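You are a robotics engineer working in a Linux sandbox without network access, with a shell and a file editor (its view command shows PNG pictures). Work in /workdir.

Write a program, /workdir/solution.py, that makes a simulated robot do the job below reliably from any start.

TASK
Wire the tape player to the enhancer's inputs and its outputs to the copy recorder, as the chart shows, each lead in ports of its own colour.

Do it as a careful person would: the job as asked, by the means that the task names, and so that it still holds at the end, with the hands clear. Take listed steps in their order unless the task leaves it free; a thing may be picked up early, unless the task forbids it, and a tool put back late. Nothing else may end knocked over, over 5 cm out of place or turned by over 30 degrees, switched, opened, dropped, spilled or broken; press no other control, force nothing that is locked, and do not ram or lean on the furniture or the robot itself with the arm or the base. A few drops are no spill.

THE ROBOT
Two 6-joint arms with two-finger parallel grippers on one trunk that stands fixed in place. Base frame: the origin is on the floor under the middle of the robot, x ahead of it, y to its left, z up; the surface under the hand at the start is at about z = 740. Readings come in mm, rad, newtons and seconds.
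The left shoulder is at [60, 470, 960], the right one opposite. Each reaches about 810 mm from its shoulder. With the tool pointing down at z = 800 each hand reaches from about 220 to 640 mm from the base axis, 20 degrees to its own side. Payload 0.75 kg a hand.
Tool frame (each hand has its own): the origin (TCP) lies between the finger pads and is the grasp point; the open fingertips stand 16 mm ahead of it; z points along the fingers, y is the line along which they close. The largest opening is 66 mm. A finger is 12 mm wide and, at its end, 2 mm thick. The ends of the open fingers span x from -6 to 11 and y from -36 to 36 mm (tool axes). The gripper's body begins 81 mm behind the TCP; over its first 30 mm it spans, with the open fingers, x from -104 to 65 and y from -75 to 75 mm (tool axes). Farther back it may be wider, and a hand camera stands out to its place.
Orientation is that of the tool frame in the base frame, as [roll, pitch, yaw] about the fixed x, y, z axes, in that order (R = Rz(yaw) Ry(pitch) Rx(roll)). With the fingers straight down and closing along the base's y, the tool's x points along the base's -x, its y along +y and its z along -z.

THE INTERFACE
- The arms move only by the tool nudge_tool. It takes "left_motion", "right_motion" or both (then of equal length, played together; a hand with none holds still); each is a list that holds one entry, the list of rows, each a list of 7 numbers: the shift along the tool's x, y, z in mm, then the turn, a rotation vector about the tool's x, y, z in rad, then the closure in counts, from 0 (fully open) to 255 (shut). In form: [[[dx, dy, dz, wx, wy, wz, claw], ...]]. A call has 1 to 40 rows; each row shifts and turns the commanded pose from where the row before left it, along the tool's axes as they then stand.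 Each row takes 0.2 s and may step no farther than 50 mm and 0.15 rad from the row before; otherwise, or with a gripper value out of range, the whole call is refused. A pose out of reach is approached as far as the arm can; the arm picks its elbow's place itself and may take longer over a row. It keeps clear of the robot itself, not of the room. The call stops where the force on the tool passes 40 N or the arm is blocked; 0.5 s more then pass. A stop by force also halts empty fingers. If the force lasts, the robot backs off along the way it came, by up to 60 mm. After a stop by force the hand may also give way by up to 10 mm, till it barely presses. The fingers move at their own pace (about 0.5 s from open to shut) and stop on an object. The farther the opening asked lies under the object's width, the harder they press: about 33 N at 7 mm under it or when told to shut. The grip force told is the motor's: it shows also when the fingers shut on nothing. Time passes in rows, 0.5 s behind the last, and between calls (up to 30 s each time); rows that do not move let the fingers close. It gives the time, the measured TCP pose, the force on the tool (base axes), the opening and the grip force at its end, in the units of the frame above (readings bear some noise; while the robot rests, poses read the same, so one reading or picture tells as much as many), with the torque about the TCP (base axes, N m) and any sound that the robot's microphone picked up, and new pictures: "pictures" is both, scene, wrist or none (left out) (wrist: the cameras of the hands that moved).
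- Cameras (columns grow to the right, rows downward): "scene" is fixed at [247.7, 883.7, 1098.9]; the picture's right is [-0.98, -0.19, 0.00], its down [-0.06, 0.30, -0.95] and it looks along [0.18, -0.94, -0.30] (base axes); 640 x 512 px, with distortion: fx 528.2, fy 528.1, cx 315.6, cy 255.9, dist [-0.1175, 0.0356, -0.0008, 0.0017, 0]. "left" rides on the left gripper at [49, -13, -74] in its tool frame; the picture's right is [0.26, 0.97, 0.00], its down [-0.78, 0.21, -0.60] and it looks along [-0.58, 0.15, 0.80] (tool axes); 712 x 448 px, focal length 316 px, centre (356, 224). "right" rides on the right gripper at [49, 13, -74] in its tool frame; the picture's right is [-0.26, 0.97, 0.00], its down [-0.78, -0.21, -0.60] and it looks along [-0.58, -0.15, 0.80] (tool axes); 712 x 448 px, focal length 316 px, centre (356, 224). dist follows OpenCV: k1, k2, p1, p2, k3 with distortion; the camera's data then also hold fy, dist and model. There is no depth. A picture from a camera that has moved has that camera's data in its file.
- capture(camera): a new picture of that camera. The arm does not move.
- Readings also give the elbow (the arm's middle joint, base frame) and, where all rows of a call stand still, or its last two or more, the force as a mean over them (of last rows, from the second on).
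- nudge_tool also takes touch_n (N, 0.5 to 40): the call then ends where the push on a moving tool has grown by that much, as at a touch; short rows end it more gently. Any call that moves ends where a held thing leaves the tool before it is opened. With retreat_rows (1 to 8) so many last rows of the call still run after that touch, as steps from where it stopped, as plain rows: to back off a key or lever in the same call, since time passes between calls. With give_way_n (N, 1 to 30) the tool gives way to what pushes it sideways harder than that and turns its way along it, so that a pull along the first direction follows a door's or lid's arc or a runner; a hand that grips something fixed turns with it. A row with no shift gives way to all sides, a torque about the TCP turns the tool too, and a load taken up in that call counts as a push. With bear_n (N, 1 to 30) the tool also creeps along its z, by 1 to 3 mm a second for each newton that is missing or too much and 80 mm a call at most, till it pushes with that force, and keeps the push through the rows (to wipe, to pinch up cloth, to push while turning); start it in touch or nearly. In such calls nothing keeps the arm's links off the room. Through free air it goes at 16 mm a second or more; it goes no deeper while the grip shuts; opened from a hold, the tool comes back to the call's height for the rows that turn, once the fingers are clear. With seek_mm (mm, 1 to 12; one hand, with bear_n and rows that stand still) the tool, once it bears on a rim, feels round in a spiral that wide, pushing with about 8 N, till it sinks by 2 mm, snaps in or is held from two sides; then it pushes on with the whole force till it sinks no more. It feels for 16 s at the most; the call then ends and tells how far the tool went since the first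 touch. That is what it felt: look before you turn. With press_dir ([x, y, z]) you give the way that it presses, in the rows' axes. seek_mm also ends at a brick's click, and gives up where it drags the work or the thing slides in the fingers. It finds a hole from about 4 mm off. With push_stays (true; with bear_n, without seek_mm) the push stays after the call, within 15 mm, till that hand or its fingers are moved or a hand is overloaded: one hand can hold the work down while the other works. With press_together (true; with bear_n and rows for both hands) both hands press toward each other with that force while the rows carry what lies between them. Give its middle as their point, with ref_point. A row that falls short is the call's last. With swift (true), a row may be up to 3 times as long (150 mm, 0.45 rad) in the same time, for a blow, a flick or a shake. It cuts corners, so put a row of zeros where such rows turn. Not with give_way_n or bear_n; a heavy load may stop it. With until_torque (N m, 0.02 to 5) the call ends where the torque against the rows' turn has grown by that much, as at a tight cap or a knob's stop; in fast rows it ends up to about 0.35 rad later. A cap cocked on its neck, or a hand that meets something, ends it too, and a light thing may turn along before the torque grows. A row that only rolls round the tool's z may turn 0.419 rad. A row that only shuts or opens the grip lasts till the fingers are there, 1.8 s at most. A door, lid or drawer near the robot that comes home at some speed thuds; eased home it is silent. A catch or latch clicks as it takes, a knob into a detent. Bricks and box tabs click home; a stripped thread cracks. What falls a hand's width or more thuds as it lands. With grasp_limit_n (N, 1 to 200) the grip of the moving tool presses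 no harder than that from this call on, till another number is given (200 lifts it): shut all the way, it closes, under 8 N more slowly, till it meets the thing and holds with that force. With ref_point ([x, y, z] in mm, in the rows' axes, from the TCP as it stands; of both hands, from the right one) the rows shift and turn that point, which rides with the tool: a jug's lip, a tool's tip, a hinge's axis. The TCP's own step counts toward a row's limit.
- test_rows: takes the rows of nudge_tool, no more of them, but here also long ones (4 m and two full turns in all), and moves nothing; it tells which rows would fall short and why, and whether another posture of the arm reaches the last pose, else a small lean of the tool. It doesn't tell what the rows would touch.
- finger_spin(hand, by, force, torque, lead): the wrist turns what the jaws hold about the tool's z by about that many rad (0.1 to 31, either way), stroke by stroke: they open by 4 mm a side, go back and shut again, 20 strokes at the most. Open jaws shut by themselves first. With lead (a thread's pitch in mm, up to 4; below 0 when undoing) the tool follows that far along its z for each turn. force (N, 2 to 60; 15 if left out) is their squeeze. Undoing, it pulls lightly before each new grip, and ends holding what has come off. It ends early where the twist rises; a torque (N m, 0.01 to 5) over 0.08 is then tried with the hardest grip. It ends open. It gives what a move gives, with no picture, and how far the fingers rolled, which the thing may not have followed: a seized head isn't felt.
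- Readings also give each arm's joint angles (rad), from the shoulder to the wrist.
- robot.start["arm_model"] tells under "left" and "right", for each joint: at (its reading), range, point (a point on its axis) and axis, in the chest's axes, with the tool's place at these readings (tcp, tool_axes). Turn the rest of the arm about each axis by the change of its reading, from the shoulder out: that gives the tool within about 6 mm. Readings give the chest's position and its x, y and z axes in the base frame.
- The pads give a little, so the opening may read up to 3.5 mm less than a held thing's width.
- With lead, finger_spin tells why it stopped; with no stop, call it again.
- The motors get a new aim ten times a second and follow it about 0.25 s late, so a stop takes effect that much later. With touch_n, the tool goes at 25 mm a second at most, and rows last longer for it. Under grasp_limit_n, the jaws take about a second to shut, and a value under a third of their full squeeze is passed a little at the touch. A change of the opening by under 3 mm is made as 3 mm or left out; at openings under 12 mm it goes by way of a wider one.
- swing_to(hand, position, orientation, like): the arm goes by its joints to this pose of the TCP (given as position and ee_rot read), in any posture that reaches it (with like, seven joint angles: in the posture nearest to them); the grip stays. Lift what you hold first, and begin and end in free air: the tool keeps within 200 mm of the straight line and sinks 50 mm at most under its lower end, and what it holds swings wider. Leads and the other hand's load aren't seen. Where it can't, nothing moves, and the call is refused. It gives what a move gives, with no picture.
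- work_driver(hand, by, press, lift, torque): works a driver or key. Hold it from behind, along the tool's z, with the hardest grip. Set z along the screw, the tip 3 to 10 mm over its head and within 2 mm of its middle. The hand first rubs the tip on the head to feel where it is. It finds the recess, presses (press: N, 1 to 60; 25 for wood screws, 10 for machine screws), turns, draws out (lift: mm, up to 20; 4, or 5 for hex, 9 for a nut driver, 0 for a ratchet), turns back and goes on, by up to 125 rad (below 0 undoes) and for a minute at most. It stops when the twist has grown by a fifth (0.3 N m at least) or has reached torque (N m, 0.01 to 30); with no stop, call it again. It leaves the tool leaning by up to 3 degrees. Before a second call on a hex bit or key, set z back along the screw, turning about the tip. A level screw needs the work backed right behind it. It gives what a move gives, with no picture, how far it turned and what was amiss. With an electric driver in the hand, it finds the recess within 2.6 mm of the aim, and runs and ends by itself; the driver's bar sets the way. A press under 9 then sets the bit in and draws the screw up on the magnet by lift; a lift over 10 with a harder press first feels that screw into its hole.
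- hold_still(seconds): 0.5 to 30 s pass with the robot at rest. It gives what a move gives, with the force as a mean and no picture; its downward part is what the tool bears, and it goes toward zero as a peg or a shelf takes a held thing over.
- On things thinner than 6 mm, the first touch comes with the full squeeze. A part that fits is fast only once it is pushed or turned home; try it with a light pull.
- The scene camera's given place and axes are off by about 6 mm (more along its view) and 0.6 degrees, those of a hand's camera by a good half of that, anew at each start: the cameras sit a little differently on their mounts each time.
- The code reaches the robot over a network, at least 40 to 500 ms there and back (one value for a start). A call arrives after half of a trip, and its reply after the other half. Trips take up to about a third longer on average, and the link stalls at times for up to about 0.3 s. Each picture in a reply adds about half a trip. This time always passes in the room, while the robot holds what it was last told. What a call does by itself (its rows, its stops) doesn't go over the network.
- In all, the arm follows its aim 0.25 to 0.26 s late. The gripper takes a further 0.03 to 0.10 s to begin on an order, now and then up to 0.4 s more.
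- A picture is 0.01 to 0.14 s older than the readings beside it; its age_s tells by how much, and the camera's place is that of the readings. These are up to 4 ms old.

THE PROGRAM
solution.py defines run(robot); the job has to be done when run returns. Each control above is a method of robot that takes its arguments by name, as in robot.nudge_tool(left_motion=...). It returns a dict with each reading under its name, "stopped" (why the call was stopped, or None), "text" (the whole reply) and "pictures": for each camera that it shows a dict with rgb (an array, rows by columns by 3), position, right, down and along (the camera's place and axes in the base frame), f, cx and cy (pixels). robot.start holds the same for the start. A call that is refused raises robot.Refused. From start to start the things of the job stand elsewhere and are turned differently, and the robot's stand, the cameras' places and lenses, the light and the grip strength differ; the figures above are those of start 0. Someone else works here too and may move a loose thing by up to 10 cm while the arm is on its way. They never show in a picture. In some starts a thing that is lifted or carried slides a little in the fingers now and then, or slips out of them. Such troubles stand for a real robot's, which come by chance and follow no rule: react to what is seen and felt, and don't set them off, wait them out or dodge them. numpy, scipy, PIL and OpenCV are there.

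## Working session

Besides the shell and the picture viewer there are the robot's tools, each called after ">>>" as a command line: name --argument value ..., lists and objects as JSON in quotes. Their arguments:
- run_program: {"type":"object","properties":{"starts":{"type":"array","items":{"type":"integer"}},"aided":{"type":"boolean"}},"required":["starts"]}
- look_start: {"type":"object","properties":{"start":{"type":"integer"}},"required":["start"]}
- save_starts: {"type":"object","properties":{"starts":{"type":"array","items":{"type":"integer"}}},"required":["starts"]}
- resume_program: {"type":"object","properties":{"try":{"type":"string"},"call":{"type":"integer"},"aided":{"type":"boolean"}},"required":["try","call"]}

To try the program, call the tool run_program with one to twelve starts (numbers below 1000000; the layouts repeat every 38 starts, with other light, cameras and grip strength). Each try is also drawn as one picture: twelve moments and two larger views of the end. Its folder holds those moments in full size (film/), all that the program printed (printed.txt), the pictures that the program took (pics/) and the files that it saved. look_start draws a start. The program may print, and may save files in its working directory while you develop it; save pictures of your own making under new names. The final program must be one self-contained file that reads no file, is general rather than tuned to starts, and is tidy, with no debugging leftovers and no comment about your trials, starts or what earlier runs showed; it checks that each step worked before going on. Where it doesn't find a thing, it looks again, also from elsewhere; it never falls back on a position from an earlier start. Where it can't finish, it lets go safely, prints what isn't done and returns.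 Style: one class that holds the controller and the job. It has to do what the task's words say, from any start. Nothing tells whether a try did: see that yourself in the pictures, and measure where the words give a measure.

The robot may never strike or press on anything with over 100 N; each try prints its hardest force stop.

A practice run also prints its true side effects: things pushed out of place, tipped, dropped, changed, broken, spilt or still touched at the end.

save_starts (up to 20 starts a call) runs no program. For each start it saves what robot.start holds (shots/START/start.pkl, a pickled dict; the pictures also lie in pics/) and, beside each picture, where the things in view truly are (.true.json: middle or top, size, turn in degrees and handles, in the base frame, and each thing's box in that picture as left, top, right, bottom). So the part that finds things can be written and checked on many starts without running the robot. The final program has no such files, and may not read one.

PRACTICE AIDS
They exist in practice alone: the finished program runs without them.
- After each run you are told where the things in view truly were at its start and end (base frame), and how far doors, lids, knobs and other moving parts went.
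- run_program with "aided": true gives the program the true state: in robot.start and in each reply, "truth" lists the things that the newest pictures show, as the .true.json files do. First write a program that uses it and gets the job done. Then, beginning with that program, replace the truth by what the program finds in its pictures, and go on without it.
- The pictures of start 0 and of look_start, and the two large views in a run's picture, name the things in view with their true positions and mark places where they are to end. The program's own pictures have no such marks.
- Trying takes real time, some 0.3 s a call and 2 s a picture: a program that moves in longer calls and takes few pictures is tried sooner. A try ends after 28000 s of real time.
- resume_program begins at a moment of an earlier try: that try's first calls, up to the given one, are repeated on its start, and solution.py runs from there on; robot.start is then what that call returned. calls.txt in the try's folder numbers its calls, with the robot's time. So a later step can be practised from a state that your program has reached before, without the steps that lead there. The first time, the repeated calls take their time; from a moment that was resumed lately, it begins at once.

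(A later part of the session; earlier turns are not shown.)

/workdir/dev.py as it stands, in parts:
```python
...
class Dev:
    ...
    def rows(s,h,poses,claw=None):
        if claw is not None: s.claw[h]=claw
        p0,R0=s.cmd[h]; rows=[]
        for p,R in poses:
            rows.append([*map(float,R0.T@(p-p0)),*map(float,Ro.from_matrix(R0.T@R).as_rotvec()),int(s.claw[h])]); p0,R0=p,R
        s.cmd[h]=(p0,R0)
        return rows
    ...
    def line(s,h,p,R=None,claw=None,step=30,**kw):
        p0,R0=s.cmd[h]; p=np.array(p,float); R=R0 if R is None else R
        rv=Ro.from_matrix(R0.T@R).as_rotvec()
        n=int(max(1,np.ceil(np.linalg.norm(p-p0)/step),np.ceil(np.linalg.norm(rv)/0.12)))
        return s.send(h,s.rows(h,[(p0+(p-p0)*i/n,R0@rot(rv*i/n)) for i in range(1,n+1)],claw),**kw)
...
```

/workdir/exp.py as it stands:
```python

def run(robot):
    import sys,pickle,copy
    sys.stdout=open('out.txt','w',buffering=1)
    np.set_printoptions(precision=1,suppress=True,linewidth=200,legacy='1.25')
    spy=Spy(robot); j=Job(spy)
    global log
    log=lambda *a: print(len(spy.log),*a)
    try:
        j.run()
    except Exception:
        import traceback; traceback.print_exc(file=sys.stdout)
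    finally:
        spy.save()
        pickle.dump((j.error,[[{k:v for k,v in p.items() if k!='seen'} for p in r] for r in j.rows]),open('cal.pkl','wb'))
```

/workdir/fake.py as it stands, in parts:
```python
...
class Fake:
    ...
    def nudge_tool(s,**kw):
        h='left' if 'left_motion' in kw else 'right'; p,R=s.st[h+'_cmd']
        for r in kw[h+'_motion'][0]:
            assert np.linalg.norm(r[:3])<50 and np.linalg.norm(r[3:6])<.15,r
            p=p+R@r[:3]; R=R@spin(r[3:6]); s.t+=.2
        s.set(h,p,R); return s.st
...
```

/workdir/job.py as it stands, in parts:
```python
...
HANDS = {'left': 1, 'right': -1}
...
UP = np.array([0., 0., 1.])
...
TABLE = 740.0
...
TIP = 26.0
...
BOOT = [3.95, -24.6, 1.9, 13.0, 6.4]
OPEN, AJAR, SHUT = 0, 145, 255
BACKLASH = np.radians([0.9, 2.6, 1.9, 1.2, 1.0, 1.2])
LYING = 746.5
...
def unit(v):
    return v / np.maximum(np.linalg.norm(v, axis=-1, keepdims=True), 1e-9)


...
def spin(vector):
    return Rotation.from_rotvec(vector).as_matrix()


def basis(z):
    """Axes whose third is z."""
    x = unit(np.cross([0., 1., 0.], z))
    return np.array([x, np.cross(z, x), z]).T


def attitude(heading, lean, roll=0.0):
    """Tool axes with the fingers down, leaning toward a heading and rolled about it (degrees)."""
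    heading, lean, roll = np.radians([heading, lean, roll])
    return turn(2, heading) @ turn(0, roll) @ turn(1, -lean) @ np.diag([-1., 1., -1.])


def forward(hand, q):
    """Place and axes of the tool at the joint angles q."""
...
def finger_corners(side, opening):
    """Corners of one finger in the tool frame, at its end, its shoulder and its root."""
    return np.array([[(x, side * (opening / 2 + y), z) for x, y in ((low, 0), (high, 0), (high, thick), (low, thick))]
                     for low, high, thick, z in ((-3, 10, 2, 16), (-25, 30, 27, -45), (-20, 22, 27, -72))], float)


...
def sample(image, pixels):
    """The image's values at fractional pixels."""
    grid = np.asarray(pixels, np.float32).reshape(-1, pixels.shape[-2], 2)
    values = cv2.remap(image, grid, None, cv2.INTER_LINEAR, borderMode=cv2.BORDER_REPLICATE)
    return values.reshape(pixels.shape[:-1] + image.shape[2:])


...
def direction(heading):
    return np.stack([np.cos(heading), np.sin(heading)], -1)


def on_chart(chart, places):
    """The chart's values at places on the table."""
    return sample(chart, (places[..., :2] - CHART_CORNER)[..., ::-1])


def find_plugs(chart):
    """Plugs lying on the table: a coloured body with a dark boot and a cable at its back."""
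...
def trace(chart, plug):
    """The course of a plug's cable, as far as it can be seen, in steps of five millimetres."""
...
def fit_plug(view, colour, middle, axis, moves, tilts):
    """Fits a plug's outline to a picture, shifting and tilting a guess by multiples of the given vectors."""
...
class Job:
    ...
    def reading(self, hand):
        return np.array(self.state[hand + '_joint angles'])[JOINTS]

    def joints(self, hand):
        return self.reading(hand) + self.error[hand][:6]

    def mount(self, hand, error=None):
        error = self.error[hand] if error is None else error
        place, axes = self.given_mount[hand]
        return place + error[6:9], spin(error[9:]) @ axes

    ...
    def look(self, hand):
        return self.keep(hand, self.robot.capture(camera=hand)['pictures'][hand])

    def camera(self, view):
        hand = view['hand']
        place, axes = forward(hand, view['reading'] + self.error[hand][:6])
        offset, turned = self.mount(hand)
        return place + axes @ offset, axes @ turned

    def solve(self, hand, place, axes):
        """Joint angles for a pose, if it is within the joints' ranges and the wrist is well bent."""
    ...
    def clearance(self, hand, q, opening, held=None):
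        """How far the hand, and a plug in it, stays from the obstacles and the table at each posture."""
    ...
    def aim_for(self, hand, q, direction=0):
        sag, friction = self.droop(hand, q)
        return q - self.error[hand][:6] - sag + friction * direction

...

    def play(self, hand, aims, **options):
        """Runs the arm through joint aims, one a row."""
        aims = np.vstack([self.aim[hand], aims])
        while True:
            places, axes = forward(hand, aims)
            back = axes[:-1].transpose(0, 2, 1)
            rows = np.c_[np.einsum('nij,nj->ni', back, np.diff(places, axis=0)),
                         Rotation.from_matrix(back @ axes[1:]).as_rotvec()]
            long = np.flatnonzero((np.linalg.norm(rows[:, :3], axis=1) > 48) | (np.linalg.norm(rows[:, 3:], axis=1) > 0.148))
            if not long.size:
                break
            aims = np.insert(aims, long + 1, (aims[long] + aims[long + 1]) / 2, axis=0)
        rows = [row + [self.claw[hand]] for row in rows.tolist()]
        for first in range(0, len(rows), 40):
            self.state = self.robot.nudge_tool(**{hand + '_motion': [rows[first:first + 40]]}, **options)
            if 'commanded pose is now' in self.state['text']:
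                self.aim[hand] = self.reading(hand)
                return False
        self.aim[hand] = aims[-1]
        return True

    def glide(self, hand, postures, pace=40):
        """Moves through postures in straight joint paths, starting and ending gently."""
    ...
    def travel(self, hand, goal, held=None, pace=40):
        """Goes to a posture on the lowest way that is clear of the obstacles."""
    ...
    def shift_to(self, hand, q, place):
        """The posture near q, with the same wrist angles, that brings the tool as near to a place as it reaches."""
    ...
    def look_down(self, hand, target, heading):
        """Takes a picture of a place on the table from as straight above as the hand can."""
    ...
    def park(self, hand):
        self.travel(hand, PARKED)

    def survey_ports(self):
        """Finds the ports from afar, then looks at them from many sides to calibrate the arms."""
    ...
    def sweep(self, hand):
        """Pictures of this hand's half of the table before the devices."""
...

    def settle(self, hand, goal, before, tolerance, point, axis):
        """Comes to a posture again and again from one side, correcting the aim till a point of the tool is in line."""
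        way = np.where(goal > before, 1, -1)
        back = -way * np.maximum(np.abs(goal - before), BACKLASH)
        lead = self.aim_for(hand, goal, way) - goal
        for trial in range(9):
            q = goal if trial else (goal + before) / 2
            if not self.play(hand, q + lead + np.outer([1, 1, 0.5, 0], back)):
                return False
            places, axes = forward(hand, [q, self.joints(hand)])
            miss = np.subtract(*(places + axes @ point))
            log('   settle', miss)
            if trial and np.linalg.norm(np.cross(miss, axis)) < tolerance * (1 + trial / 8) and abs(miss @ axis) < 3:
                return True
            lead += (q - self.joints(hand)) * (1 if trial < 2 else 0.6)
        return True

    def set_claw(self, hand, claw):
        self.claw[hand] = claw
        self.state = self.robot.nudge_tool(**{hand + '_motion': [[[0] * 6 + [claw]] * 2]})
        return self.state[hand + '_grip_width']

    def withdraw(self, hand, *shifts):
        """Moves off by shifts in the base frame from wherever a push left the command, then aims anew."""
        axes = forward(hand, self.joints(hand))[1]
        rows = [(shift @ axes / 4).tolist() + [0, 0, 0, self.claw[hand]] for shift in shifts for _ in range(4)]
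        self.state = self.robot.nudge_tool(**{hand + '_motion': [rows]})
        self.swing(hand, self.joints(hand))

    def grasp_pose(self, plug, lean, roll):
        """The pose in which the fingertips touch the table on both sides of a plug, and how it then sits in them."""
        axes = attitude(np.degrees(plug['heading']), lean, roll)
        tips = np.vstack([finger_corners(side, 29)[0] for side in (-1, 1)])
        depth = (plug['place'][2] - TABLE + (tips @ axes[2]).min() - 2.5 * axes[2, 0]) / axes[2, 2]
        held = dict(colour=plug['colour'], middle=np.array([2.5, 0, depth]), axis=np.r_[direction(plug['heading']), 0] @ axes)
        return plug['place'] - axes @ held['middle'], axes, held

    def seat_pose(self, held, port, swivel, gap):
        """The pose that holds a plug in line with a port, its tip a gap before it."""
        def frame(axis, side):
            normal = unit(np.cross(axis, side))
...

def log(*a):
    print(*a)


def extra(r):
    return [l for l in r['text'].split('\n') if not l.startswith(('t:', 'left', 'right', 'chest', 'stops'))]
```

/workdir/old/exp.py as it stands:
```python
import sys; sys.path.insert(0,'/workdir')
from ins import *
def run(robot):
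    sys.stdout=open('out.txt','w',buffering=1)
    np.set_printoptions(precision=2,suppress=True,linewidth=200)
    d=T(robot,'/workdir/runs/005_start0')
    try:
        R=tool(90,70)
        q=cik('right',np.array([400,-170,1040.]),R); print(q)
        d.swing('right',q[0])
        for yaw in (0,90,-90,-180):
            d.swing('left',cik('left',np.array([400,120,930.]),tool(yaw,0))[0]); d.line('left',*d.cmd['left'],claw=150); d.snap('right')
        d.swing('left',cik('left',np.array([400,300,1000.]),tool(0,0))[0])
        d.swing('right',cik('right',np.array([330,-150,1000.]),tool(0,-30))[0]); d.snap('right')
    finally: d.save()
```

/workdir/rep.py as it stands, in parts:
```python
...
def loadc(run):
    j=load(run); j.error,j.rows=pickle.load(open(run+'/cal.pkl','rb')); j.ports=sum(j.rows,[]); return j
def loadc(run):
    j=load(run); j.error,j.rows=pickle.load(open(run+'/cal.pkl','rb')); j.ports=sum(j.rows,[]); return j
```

```bash
cd /workdir && cat runs/021_start51/out.txt
```

```text
0 [0, 0]
  held [ 1.5  0.7 15.3] 38.5 tip [ -0.   -1.8 -24.2] tilt [1.4 1.3]
    free [ 0.4 -0.4 -4.5] [-1.6  2.1 -2.9] []
    touch [ 0.1 -0.7  2.2] [-2.   3.6 -4.7] []
    2 [0.3 1.2 5. ] [-1.6  2.6 -4.3] []
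    4 [0.2 1.1 7. ] [-0.9  3.9 -8.2] []
    7 [ 1.   1.4 10.2] [-0.4  2.4 -9.6] []
    10 [ 0.4  1.3 11.5] [ -0.6   2.9 -13.6] []
    14 [ 0.2  1.  15.5] [  2.8   1.4 -12.9] ['heard: snap']
    relax [ 0.1  0.7 15.9] [ 0.3  1.3 -1.2] []
  held [ 1.1  0.7 14.8] 38.9 tip [-0.3  0.4 16. ] tilt [ 0.2 -0.1]
    -5 [ 2.2 -3.2  0.3] [ 0.4 -2.2  1. ] ['heard: pop']
0 [1, 0]
  held [ 1.2  0.5 14.3] 38.2 tip [  1.8  -0.2 -24.5] tilt [-0.5  0. ]
    free [ 1.4  0.7 -4.6] [-1.5  2.4 -3.5] []
    touch [ 0.9 -0.4  2.2] [-3.9  4.2 -6.7] []
    2 [ 1.3 -0.7  2.5] [ -5.5   3.4 -10.9] []
    4 [ 1.3 -0.7  2.5] [ -7.4   4.2 -13.3] []
    7 [0.5 0.4 3.6] [ -6.    5.9 -16.2] []
    10 [-0.2  0.8  9.4] [ 0.3  1.6 -9.6] []
    14 [-0.5  1.  12.4] [ -4.9   4.6 -20.4] []
    18 [ 0.3  0.9 16.1] [ -2.2   4.6 -22.3] ['heard: snap']
    relax [-0.1  0.6 15.7] [-3.7  1.8 -3.9] []
  held [ 1.3  0.6 14.5] 38.6 tip [ 0.2  0.7 15.7] tilt [ 0.2 -0.1]
    -5 [ 0.9 -0.1  3.5] [-4.2 -1.3  2.3] ['heard: pop']
    -10 [ 5.  -6.8 -6. ] [-1.7 -0.9  1.2] []
0 [0, -1.5]
  held [ 1.3  0.5 14. ] 37.6 tip [ -1.6  -1.8 -23.1] tilt [-1.4  0.2]
    free [-0.  -2.1 -3.9] [-1.9  3.2 -2.7] []
    touch [ 1.1 -2.2  1.7] [-1.5  3.8 -6.4] []
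    2 [ 1.3 -2.6  1.7] [-2.2  3.4 -9.4] []
    4 [ 1.4 -2.1  1.9] [ -4.7   4.8 -13.9] []
    7 [ 1.4 -2.1  1.9] [ -3.2   1.8 -13.7] []
    10 [ 1.3 -2.1  2.1] [ -5.1   1.8 -17.4] []
    relax [ 1.3 -3.3  1.9] [-3.1  3.8 -8. ] []
  held [ 1.5  0.5 13.9] 37.6 tip [ 1.3 -3.3  1.7] tilt [ 0.4 -0.1]
    -5 [ 2.3 -4.7 -0.8] [ 0.3 -1.9  1.2] []
4 [0, 0]
  held [ 1.7  0.6 14. ] 38.1 tip [  0.9   0.4 -25.2] tilt [-0.  -0.7]
    free [-0.6 -0.3 -3.4] [-0.6 -1.  -2.3] []
    touch [-1.6 -0.1  0.3] [ 2.6  2.6 -5. ] []
    2 [-0.4 -0.8  4.1] [ 0.8  0.9 -4.6] []
    4 [-0.3 -1.   5. ] [ 0.  -0.1 -6.4] []
    7 [-0.6 -1.   7.8] [-1.5 -2.2 -7.5] []
    10 [-0.2 -1.3 10.3] [  0.9   0.6 -14.2] []
    14 [-0.6 -1.2 14.4] [  0.4   1.7 -15.8] ['heard: snap']
    relax [-0.4 -1.  14.2] [ 1.8  0.8 -3.1] []
  held [ 1.5  0.6 14.2] 37.7 tip [-0.3 -1.  14.4] tilt [0.1 0.1]
    -5 [-0.3 -1.  13.8] [ -7.7 -14.1  11.6] []
    -10 [-0.1 -0.5 13.4] [-5.4 -9.9 12.5] []
    -15 [ -6.2  -2.7 -11.3] [0.  0.  2.7] ['heard: pop']
4 [0, 1.5]
  held [ 1.6  0.7 14.4] 37.9 tip [ -0.3   0.2 -25.5] tilt [-0.3 -0.4]
    free [ 0.   1.4 -3.9] [ 0.2 -1.7 -1.8] []
    touch [-0.8  0.7  0.6] [ 1.3  1.2 -4.4] []
    2 [-1.3  0.1  1.6] [ 0.   1.2 -5.4] []
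    4 [-0.8 -0.9  1.2] [ 1.4  3.  -7.7] []
    7 [-0.4 -0.8  4.5] [-0.1  1.3 -7.1] []
    10 [-0.2 -1.   9.6] [-4.6 -9.5 -8.8] []
    14 [-0.7 -1.  10.7] [ -0.8  -2.1 -16.1] []
    18 [-0.2 -1.5 14.4] [ -4.4  -4.4 -18.7] ['heard: snap']
    relax [-0.1 -0.8 14.9] [-1.3 -1.5 -0.2] []
  held [ 1.7  0.6 14.2] 38.6 tip [-0.3 -1.  14.7] tilt [-0.5 -0.7]
    -5 [ 0.8 -0.5 13.3] [ -8.4 -10.7  11.6] []
    -10 [ 1.1  0.1 11.9] [ -4.1 -10.1  12.7] []
    -15 [ -5.8  -1.  -13.1] [0.3 0.4 2.4] ['heard: pop']
4 [1, 0]
  held [ 1.7  0.6 14.4] 38.8 tip [ -0.5   3.1 -22.9] tilt [0.1 0.5]
    free [ 1.1 -0.3 -3.6] [ 0.  -1.1 -2. ] []
    touch [ 1.  -0.6  2.6] [ 1.6  0.7 -3.6] []
    2 [ 1.  -0.9  3.6] [ 1.3 -1.1 -4.8] []
    4 [ 1.2 -0.4  7.5] [ 0.   2.6 -4.9] []
    7 [ 1.1 -1.   9.1] [  2.7   4.5 -10.7] []
    10 [ 1.2 -1.  10.9] [  3.2   5.5 -15.4] []
    14 [ 0.6 -0.6 14.4] [ -0.4  -4.5 -15.5] ['heard: snap']
    relax [ 0.6 -0.  14.3] [ 2.9  2.8 -2.6] []
  held [ 1.5  0.6 14.3] 37.9 tip [ 1.1  0.1 14.4] tilt [0.9 0. ]
    -5 [ 1.3  0.2 14.3] [ -6.6 -14.8  10.1] []
    -10 [ 0.9  0.4 12.3] [-4.1 -6.5 11.3] []
    -15 [ 0.9  0.3 11.3] [-1.4 -7.7 14.4] []
    -20 [ -9.2  -6.3 -25.1] [-1.6 -4.3  3. ] ['heard: pop']
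```

```bash
cd /workdir && python - <<'E'
s=open('job.py').read()
a=s.index("    def settle(self"); b=s.index("def log(*a):")
s=s[:a]+'''    def settle(self, hand, goal, before, tolerance, point, axis):
        """Comes to a posture again and again from one side, correcting the aim till a point of the tool is in line."""
        way = np.where(goal > before, 1, -1)
        back = -way * np.maximum(np.abs(goal - before), BACKLASH)
        lead = self.aim_for(hand, goal, way) - goal
        for trial in range(9):
            q = goal if trial else (goal + before) / 2
            if not self.play(hand, q + lead + np.outer([1, 1, 0.55, 0.2, 0], back)):
                return False
            places, axes = forward(hand, [q, self.joints(hand)])
            miss = np.subtract(*(places + axes @ point))
            log('   settle', miss)
            if trial and np.linalg.norm(np.cross(miss, axis)) < tolerance * (1 + trial / 8) and abs(miss @ axis) < 2.5:
                return True
            lead += (q - self.joints(hand)) * (0.5 if trial else 0.9)
        return True

    def set_claw(self, hand, claw):
        self.claw[hand] = claw
        self.nudge(hand, [[0] * 6 + [claw]] * 2)
        return self.state[hand + '_grip_width']

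    def grasp_pose(self, plug, lean, roll):
        """The pose in which the fingertips touch the table on both sides of a plug, and how it then sits in them."""
        axes = attitude(np.degrees(plug['heading']), lean, roll)
        tips = np.vstack([finger_corners(side, 22)[0] for side in (-1, 1)])
        depth = (plug['place'][2] - TABLE + (tips @ axes[2]).min() - 3 * axes[2, 0]) / axes[2, 2]
        held = dict(colour=plug['colour'], middle=np.array([3, 0, depth]), axis=np.r_[direction(plug['heading']), 0] @ axes)
        return plug['place'] - axes @ held['middle'], axes, held

    def seat_pose(self, held, port, swivel, gap):
        """The pose that holds a plug in line with a port, its tip a gap before it."""
        def frame(axis, side):
            normal = unit(np.cross(axis, side))
            return np.array([axis, np.cross(normal, axis), normal]).T

        side = spin(np.radians(swivel) * port['axis']) @ [0, -1 if port['axis'][2] else 1, 0]
        axes = frame(port['axis'], side) @ frame(held['axis'], [0, 1, 0]).T
        return port['place'] - (gap + TIP) * port['axis'] - axes @ held['middle'], axes

    def ease(self, hand, poses, opening):
        """Rates poses by the room about the hand and the bend of the joints; None if one cannot be taken."""
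        postures = [self.solve(hand, *pose) for pose in poses]
        if any(q is None for q in postures):
            return None
        postures = np.array(postures)
        room = self.clearance(hand, postures, opening).min()
        if room < 2:
            return None
        return min(room, 10) / 4 + 5 * min(postures[:, 4].min(), 0.7) + 4 * min(postures[:, 2].min(), 0.8), postures[0]

    def plan_seating(self, hand, held, port, start):
        """The best swivel of the hand about a port's axis, with its rating."""
        plans = []
        for swivel in range(-70, 71, 10) if port['axis'][2] else range(-30, 31, 10):
            rated = self.ease(hand, [self.seat_pose(held, port, swivel, gap) for gap in (-13, 30)], 20)
            if rated:
                plans.append((rated[0] - abs(swivel) / 25 - 0.3 * np.abs(rated[1] - start).max(), swivel))
        return max(plans, default=None)

    def grasps(self, hand, plug, leans, rolls):
        """The ways in which a hand can take a plug, as (rating, lean, roll, posture, how it is held)."""
        for lean in leans:
            for roll in rolls:
                place, axes, held = self.grasp_pose(plug, lean, roll)
                rated = self.ease(hand, [(place + rise * UP, axes) for rise in (-1, 62)], 29)
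                if rated:
                    yield rated[0] - abs(roll) / 4, lean, roll, rated[1], held

    def plan_direct(self, hand, plug, port):
        """The best lean and roll for taking a plug straight to a port, with their rating."""
        plans = []
        for rating, lean, roll, q, held in self.grasps(hand, plug, (32, 37, 42) if port['axis'][2] else (22, 28, 34, 40), (0, -7, 7)):
            seating = self.plan_seating(hand, held, port, q)
            if seating:
                plans.append((rating + seating[0] - abs(lean - 36) / 30, lean, roll))
        return max(plans, default=None)

    def inspect(self, hand, held):
        """Measures in a picture how the plug sits in the fingers; None if it is not there."""
        view = self.look(hand)
        offset, turned = self.mount(hand)
        across = np.cross(held['axis'], [0, 1, 0])
        middle, axis, contrast = fit_plug(
            view, held['colour'], (held['middle'] - offset) @ turned, held['axis'] @ turned,
            np.array([3 * held['axis'], 2 * across, [0, 1.5, 0]]) @ turned, np.array([0.14 * across, [0, 0.03, 0]]) @ turned)
        log('  inspect', len(self.views), offset + turned @ middle, np.degrees(np.arcsin(turned @ axis))[1:], round(float(contrast), 2), self.state[hand + '_grip_width'])
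        if contrast < 0.48 or self.state[hand + '_grip_width'] < 7:
            return None
        return dict(held, middle=offset + turned @ middle, axis=turned @ axis)

    def find_hole(self, view, port):
        """Where a close picture shows the hole of a port; None if it is hidden."""
        origin, axes = self.camera(view)
        steps = np.arange(-7, 7.1, 0.2)
        places = port['place'] + np.stack(np.meshgrid(steps, steps), -1).reshape(-1, 2) @ basis(port['axis'])[:, :2].T
        ring = direction(np.linspace(0, 2 * np.pi, 12, endpoint=False)) @ basis(port['axis'])[:, :2].T
        local = (places[:, None] + np.vstack([0.9 * ring, 3.2 * ring]) - origin) @ axes
        red = sample(cv2.GaussianBlur(view['rgb'][..., 0].astype(np.float32), (0, 0), 0.8),
                     local[..., :2] / local[..., 2:] * view['focal'] + view['centre'])
        depth = (red[:, 12:].min(1) - red[:, :12].max(1)) / (red[:, 12:].mean(1) + 10)
        if depth.max() < 0.25:
            return None
        return places[depth > 0.8 * depth.max()].mean(0)

    def pick(self, hand, plug, lean, roll):
        """Takes a plug from the table after a closer look, and tells how it should sit in the fingers."""
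        view = self.look_down(hand, plug['place'], np.degrees(plug['heading']))
        near = [other for other in find_plugs(self.chart([view])) if other['colour'] == plug['colour']
                and np.linalg.norm(other['place'] - plug['place']) < 20 and np.cos(other['heading'] - plug['heading']) > 0.8]
        log(' near', len(self.views), [(p['place'] - plug['place'], round(np.degrees(p['heading'] - plug['heading'])), round(float(p['score']), 2)) for p in near])
        if not near:
            return None
        place, axes, held = self.grasp_pose(near[0], lean, roll)
        low, over, high, top = postures = [self.solve(hand, place + rise * UP, axes) for rise in (-3, 18, 38, 60)]
        if any(q is None for q in postures):
            return None
        self.claw[hand] = AJAR
        self.travel(hand, top)
        if not self.settle(hand, over, high, 1.2, held['middle'], UP):
            return None
        drop = (low - over) * (forward(hand, self.joints(hand))[0][2] - place[2] + 3) / 21
        self.play(hand, self.aim[hand] + np.outer([0.4, 0.7, 0.9, 1], drop))
        miss = forward(hand, self.joints(hand))[0] - place
        width = self.set_claw(hand, SHUT)
        log('  down', miss, self.state[hand + '_contact_force'], 'width', width)
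        if not 8.5 < width < 14:
            self.set_claw(hand, AJAR)
        self.glide(hand, [top], 20)
        return held if self.claw[hand] == SHUT else None

    def push(self, hand, held, port, swivel):
        """Brings the pin to the hole and pushes along its axis, harder step by step; tells whether it snapped in."""
        def posture(depth):
            return self.solve(hand, *self.seat_pose(held, port, swivel, -depth))

        def reached():
            place, axes = forward(hand, self.joints(hand))
            return (place + axes @ tip - port['place']) @ basis(port['axis'])

        tip = held['middle'] + TIP * held['axis']
        away, near, home = (posture(depth) for depth in (-24, -4, 14))
        if away is None or near is None or home is None or not self.settle(hand, near, away, 0.7, tip, port['axis']):
            return False
        start, step = self.aim[hand], (home - near) / 18
        places, axes = forward(hand, near + np.vstack([np.zeros(6), 1e-5 * np.eye(6)]))
        tips = places + axes @ tip
        newton = (tips[1:] - tips[0]) @ port['axis'] / 1e-5 / STIFFNESS
        self.play(hand, start + np.outer([2, 4, 6, 8], step))
        depth, snapped, trail = 4, False, [reached()]
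        for force in (2, 4, 7, 10, 13, 16, 19, 22, 25):
            depth = np.clip(reached()[2] + 2, depth, 13)
            going = self.play(hand, np.linspace(self.aim[hand], start + (depth + 4) * step + force * newton, 4)[1:])
            snapped = 'snap' in self.state['text']
            trail.append(round(reached()[2], 1))
            if snapped or not going or force >= 7 and reached()[2] < 0.3 * force + 1:
                break
        log('  push', trail, reached(), force, self.state[hand + '_contact_force'], extra(self.state))
        self.play(hand, np.linspace(self.aim[hand], start + (min(reached()[2], 14) + 4) * step, 4)[1:])
        if not snapped:
            self.play(hand, np.linspace(self.aim[hand], start + away - near, 5)[1:])
        return snapped

    def insert(self, hand, held, port):
        """Carries the plug to its port, pushes it home and lets go."""
        held = self.inspect(hand, held)
        for attempt, miss in enumerate(np.r_[np.zeros((2, 2)), 1.7 * direction(np.radians([90, 270, 0, 180]))]):
            plan = held and self.plan_seating(hand, held, port, self.joints(hand))
            log(' seating', plan)
            if not plan:
                return False
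            self.travel(hand, self.solve(hand, *self.seat_pose(held, port, plan[1], 20)), held, 25)
            held = self.inspect(hand, held)
            if held is None:
                return False
            hole = self.find_hole(self.views[-1], port)
            log('  hole', None if hole is None else (hole - port['place']) @ basis(port['axis']))
            place = (port['place'] if hole is None else hole) + basis(port['axis'])[:, :2] @ miss
            if self.push(hand, held, dict(port, place=place), plan[1]):
                port['filled'] = True
                self.set_claw(hand, AJAR)
                place, axes = forward(hand, self.joints(hand))
                self.glide(hand, [self.shift_to(hand, self.joints(hand), place - back * axes[:, 2] + rise * UP)
                                  for back, rise in ((35, 0), (70, 15))], 20)
                return True
        return False

    def put_down(self, hand, held, port, chart, origin, heading, lean):
        """Lays the plug on a bare spot of the table from which its own hand can take it straight to its port."""
        owner = port['hand']
        bare = cv2.distanceTransform(np.uint8((chart[..., :3].max(2) < 0.3) & (chart[..., 4] > 0)), cv2.DIST_L2, 3)
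        deck = self.rows[0 if owner == 'left' else 3][1]['place']
        places = np.stack(np.meshgrid(np.arange(max(270, deck[0] - 230), deck[0] - 60, 15),
                                      port['place'][1] + np.arange(-255, 256, 15)), -1).reshape(-1, 2)
        places = places[np.abs(places[:, 1] - deck[1] + HANDS[owner] * 100) < 220]
        room = np.minimum(on_chart(bare, places), 35)
        natural = np.radians(90 * HANDS[owner] * (-1 if port['axis'][2] else 1))
        choices = []
        for swerve in np.radians([0, -30, 30, -60, 60]):
            costs = np.linalg.norm(places - origin[:2], axis=1) / 100 - room / 8 + abs(swerve) - np.cos(natural + swerve - heading)
            choices += [(cost, *place, natural + swerve) for cost, place in zip(costs, places)]
        for _, x, y, heading in sorted(choices)[:400]:
            spot = dict(colour=held['colour'], place=np.array([x, y, LYING]), heading=heading)
            place, axes, _ = self.grasp_pose(spot, lean, 0)
            rated = self.ease(hand, [(place + rise * UP, axes) for rise in (2, 50)], 29)
            plan = rated and self.plan_direct(owner, spot, port)
            if plan and plan[0] > 15.5 and plan[2] == 0:
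                break
        else:
            log('no spot')
            return
        log(' spot', spot, plan)
        low, high = (self.solve(hand, place + rise * UP, axes) for rise in (2, 50))
        self.travel(hand, high, held, 25)
        self.glide(hand, [low], 12)
        self.set_claw(hand, AJAR)
        self.glide(hand, [high], 20)

    def loose_plugs(self, hand):
        """A fresh chart of this hand's side, and the plugs lying there whose leads belong to it."""
        chart = self.chart([view for view in self.sweep(hand) if view])
        divide = (self.rows[1][2]['place'][1] + self.rows[2][0]['place'][1]) / 2
        plugs = find_plugs(chart)
        for plug in plugs:
            cable = plug['cable'] = trace(chart, plug)
            onward = unit(cable[-1] - plug['place'][:2])
            middle = cable[36] if len(cable) > 36 else cable[-1] + 3.5 * (36 - len(cable)) * onward
            plug['side'] = HANDS[hand] * (middle[1] - divide)
        plugs = [plug for plug in plugs if plug['side'] > -40 and len(plug['cable']) > 3]
        log('plugs', len(self.views), ' '.join('%s(%d,%d,%d;%d,%d)' % (p['colour'][0], *p['place'][:2], np.degrees(p['heading']), len(p['cable']), p['side']) for p in plugs))
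        return chart, plugs

    def wire(self, hand, deck, enhancer):
        for port in deck + enhancer:
            port['hand'] = hand
        for _ in range(14):
            ports = [port for port in deck if not port['filled']] or [port for port in enhancer if not port['filled']][:1]
            if not ports:
                return
            chart, plugs = self.loose_plugs(hand)
            plans = []
            for port in ports:
                own = [plug for plug in plugs if plug['colour'] == port['colour']]
                if own:
                    plug = max(own, key=lambda plug: plug['side'] if port['axis'][2] else HANDS[hand] * plug['place'][1])
                    plan = self.plan_direct(hand, plug, port) or max(
                        (grasp[:3] for grasp in self.grasps(hand, plug, range(-20, 41, 10), range(-28, 29, 7))), default=None)
                    if plan:
                        plans.append((plan, plug, port))
            if not plans:
                log('no plan')
                return
            (rating, lean, roll), plug, port = max(plans, key=lambda plan: plan[0])
            log('plan', port['colour'], self.ports.index(port) if 0 else port['place'], plug['place'], round(rating, 1), lean, roll)
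            held = self.pick(hand, plug, lean, roll)
            if held and not (rating > 10 and self.insert(hand, held, port)) and self.state[hand + '_grip_width'] > 2:
                self.put_down(hand, held, port, chart, plug['place'], plug['heading'], lean)

    def run(self):
        if self.survey_ports():
            log('surveyed', len(self.views), self.ports[1]['place'], self.ports[5]['place'], self.ports[10]['place'], np.abs(self.fit[:, :2]).mean())
            self.wire('left', self.rows[0], self.rows[1])
            self.park('left')
            self.wire('right', self.rows[3], self.rows[2][::-1])
            self.park('right')
        log('filled', [int(port['filled']) for port in self.ports])


'''+s[b:]
s=s.replace('''            self.state = self.robot.nudge_tool(**{hand + '_motion': [rows[first:first + 40]]}, **options)
            if 'commanded pose is now' in self.state['text']:
                self.aim[hand] = self.reading(hand)
                return False
''','''            if not self.nudge(hand, rows[first:first + 40]):
                return False
''')
s=s.replace('''    def play(self, hand, aims, **options):''','''    def nudge(self, hand, rows):
        """Runs rows and tells whether they ran to their end."""
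        self.state = self.robot.nudge_tool(**{hand + '_motion': [rows]})
        if extra(self.state) and 'snap' not in self.state['text']:
            log('    !', extra(self.state))
        if self.state['stopped'] or 'commanded pose is now' in self.state['text']:
            self.aim[hand] = self.reading(hand)
            return False
        return True

    def play(self, hand, aims):''')
s=s.replace("OPEN, AJAR, SHUT","STIFFNESS = 1000 * np.array([70, 250, 240, 50, 70, 10.4])\nOPEN, AJAR, SHUT")
open('job.py','w').write(s)
E
python - <<'E'
from ih import *
r='runs/016_start51'; j=loadc(r)
for pi,idx in ((1,(31,32)),(0,(38,39,40,41)),(2,(47,48,49,50)),(10,(59,60)),(9,(66,67)),(11,(73,74))):
    for i in idx:
        h=j.find_hole(j.views[i],j.ports[pi]); print(i,None if h is None else ((h-j.ports[pi]['place'])@basis(j.ports[pi]['axis']))[:2],end='; ')
E
cat job.py harness.py exp.py > solution.py
cat > o.sh <<'E'
#!/bin/bash
grep -v "settle" runs/$1/out.txt | cut -c1-${2:-220}
E
chmod +x o.sh
```

```text
31 [0.28 0.39]; 32 [0.48 0.35]; 38 None; 39 [-0.25  0.41]; 40 None; 41 [0.55 0.61]; 47 [0.7  0.56]; 48 [-0.42  0.07]; 49 [-0.45 -0.68]; 50 None; 59 [0.06 0.02]; 60 [0.71 0.04]; 66 [0.25 0.55]; 67 [-0.09  0.4 ]; 73 [ 0.4  -1.03]; 74 [ 0.07 -0.07]; 
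```

>>> run_program --starts '[51,45,47]' --aided true

```text
start 51: the program ran to its end; ended at 840 s after 437 calls; force stops 0; side effects: none; picture: runs/022_start51/film.png
truly, at the start (base frame, mm): red lead middle [267.0, 151.0, 742.0]; red plug middle [261.0, 324.0, 746.0], turned 166.0 degrees; red plug middle [259.0, -24.0, 746.0], turned 168.0 degrees; yellow lead middle [313.0, 121.0, 743.0]; yellow plug middle [300.0, 292.0, 746.0], turned 138.0 degrees; yellow plug middle [309.0, -56.0, 746.0], turned 171.0 degrees; white lead middle [355.0, 182.0, 743.0]; white plug middle [336.0, 353.0, 746.0], turned 160.0 degrees; white plug middle [354.0, 6.0, 746.0], turned 175.0 degrees; white lead middle [245.0, -355.0, 743.0]; white plug middle [229.0, -183.0, 747.0], turned -7.0 degrees; white plug middle [253.0, -526.0, 746.0], turned 16.0 degrees; red lead middle [276.0, -281.0, 743.0]; red plug middle [245.0, -111.0, 746.0], turned 17.0 degrees; red plug middle [281.0, -451.0, 747.0], turned -15.0 degrees; yellow lead middle [347.0, -315.0, 742.0]
truly, at the end (base frame, mm): red lead middle [423.0, 54.0, 811.0]; red plug middle [437.0, 165.0, 790.0], turned 87.0 degrees; red plug middle [464.0, -52.0, 801.0], turned 175.0 degrees; yellow lead middle [419.0, 126.0, 808.0]; yellow plug middle [437.0, 255.0, 790.0], turned 90.0 degrees; yellow plug middle [467.0, -7.0, 801.0], turned -81.0 degrees; white lead middle [427.0, 125.0, 808.0]; white plug middle [437.0, 210.0, 790.0], turned 89.0 degrees; white plug middle [470.0, 38.0, 801.0], turned 168.0 degrees; white lead middle [405.0, -314.0, 801.0]; white plug middle [453.0, -202.0, 801.0], turned 14.0 degrees; white plug middle [419.0, -436.0, 790.0], turned 85.0 degrees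; red lead middle [422.0, -252.0, 814.0]; red plug middle [457.0, -157.0, 801.0], turned 3.0 degrees; red plug middle [427.0, -346.0, 790.0], turned 85.0 degrees; yellow lead middle [414.0, -247.0, 808.0]

start 45: the program ran to its end; ended at 929 s after 460 calls; force stops 1, the hardest at 41 N; side effects: none; picture: runs/022_start45/film.png
truly, at the start (base frame, mm): red lead middle [341.0, 278.0, 747.0]; red plug middle [392.0, 445.0, 746.0], turned 144.0 degrees; red plug middle [269.0, 119.0, 747.0], turned -156.0 degrees; yellow lead middle [325.0, 168.0, 742.0]; yellow plug middle [354.0, 338.0, 746.0], turned 77.0 degrees; yellow plug middle [281.0, -2.0, 746.0], turned 157.0 degrees; white lead middle [386.0, 151.0, 742.0]; white plug middle [389.0, 324.0, 746.0], turned 145.0 degrees; white plug middle [366.0, -23.0, 746.0], turned 167.0 degrees; white lead middle [270.0, -257.0, 742.0]; white plug middle [269.0, -82.0, 746.0], turned 9.0 degrees; white plug middle [257.0, -430.0, 746.0], turned 10.0 degrees; red lead middle [458.0, -201.0, 743.0]; red plug middle [447.0, -25.0, 746.0], turned 12.0 degrees; red plug middle [457.0, -378.0, 747.0], turned -134.0 degrees; yellow lead middle [442.0, -283.0, 743.0]
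truly, at the end (base frame, mm): red lead middle [473.0, 93.0, 817.0]; red plug middle [524.0, -5.0, 801.0], turned -173.0 degrees; yellow lead middle [466.0, 164.0, 805.0]; yellow plug middle [465.0, 298.0, 790.0], turned 96.0 degrees; yellow plug middle [526.0, 40.0, 801.0], turned 180.0 degrees; white lead middle [482.0, 158.0, 816.0]; white plug middle [528.0, 84.0, 801.0], turned 176.0 degrees; white lead middle [456.0, -266.0, 809.0]; white plug middle [517.0, -155.0, 801.0], turned -7.0 degrees; white plug middle [480.0, -390.0, 790.0], turned 93.0 degrees; red lead middle [453.0, -162.0, 775.0]; red plug middle [479.0, 4.0, 747.0], turned 167.0 degrees; red plug middle [477.0, -300.0, 790.0], turned 91.0 degrees; yellow lead middle [473.0, -203.0, 798.0]; yellow plug middle [460.0, -59.0, 752.0], turned 120.0 degrees; yellow plug middle [476.0, -254.0, 755.0], turned 27.0 degrees

start 47: the program ran to its end; ended at 951 s after 538 calls; force stops 0; side effects: none; picture: runs/022_start47/film.png
truly, at the start (base frame, mm): red lead middle [314.0, 21.0, 742.0]; red plug middle [321.0, 194.0, 746.0], turned 162.0 degrees; red plug middle [292.0, -152.0, 746.0], turned 164.0 degrees; yellow lead middle [449.0, 109.0, 744.0]; yellow plug middle [395.0, 273.0, 746.0], turned 100.0 degrees; yellow plug middle [515.0, -58.0, 746.0], turned -156.0 degrees; white lead middle [483.0, 126.0, 743.0]; white plug middle [506.0, 298.0, 746.0], turned 144.0 degrees; white plug middle [455.0, -44.0, 746.0], turned 165.0 degrees; white lead middle [350.0, -316.0, 742.0]; white plug middle [326.0, -143.0, 746.0], turned 20.0 degrees; white plug middle [361.0, -489.0, 746.0], turned 21.0 degrees; red lead middle [415.0, -226.0, 745.0]; red plug middle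 [397.0, -57.0, 746.0], turned 20.0 degrees; red plug middle [395.0, -389.0, 747.0], turned -32.0 degrees; yellow lead middle [460.0, -295.0, 742.0]
truly, at the end (base frame, mm): red lead middle [533.0, 51.0, 815.0]; red plug middle [537.0, 165.0, 790.0], turned 89.0 degrees; red plug middle [583.0, -60.0, 801.0], turned 158.0 degrees; yellow lead middle [543.0, 124.0, 810.0]; yellow plug middle [536.0, 255.0, 790.0], turned 90.0 degrees; yellow plug middle [583.0, -15.0, 801.0], turned 170.0 degrees; white lead middle [542.0, 115.0, 805.0]; white plug middle [537.0, 210.0, 790.0], turned 89.0 degrees; white plug middle [583.0, 30.0, 801.0], turned 173.0 degrees; white lead middle [521.0, -323.0, 805.0]; white plug middle [583.0, -210.0, 801.0], turned -4.0 degrees; white plug middle [530.0, -440.0, 790.0], turned 94.0 degrees; red lead middle [525.0, -253.0, 810.0]; red plug middle [583.0, -165.0, 801.0], turned -8.0 degrees; red plug middle [523.0, -351.0, 790.0], turned 95.0 degrees; yellow lead middle [523.0, -256.0, 809.0]
```

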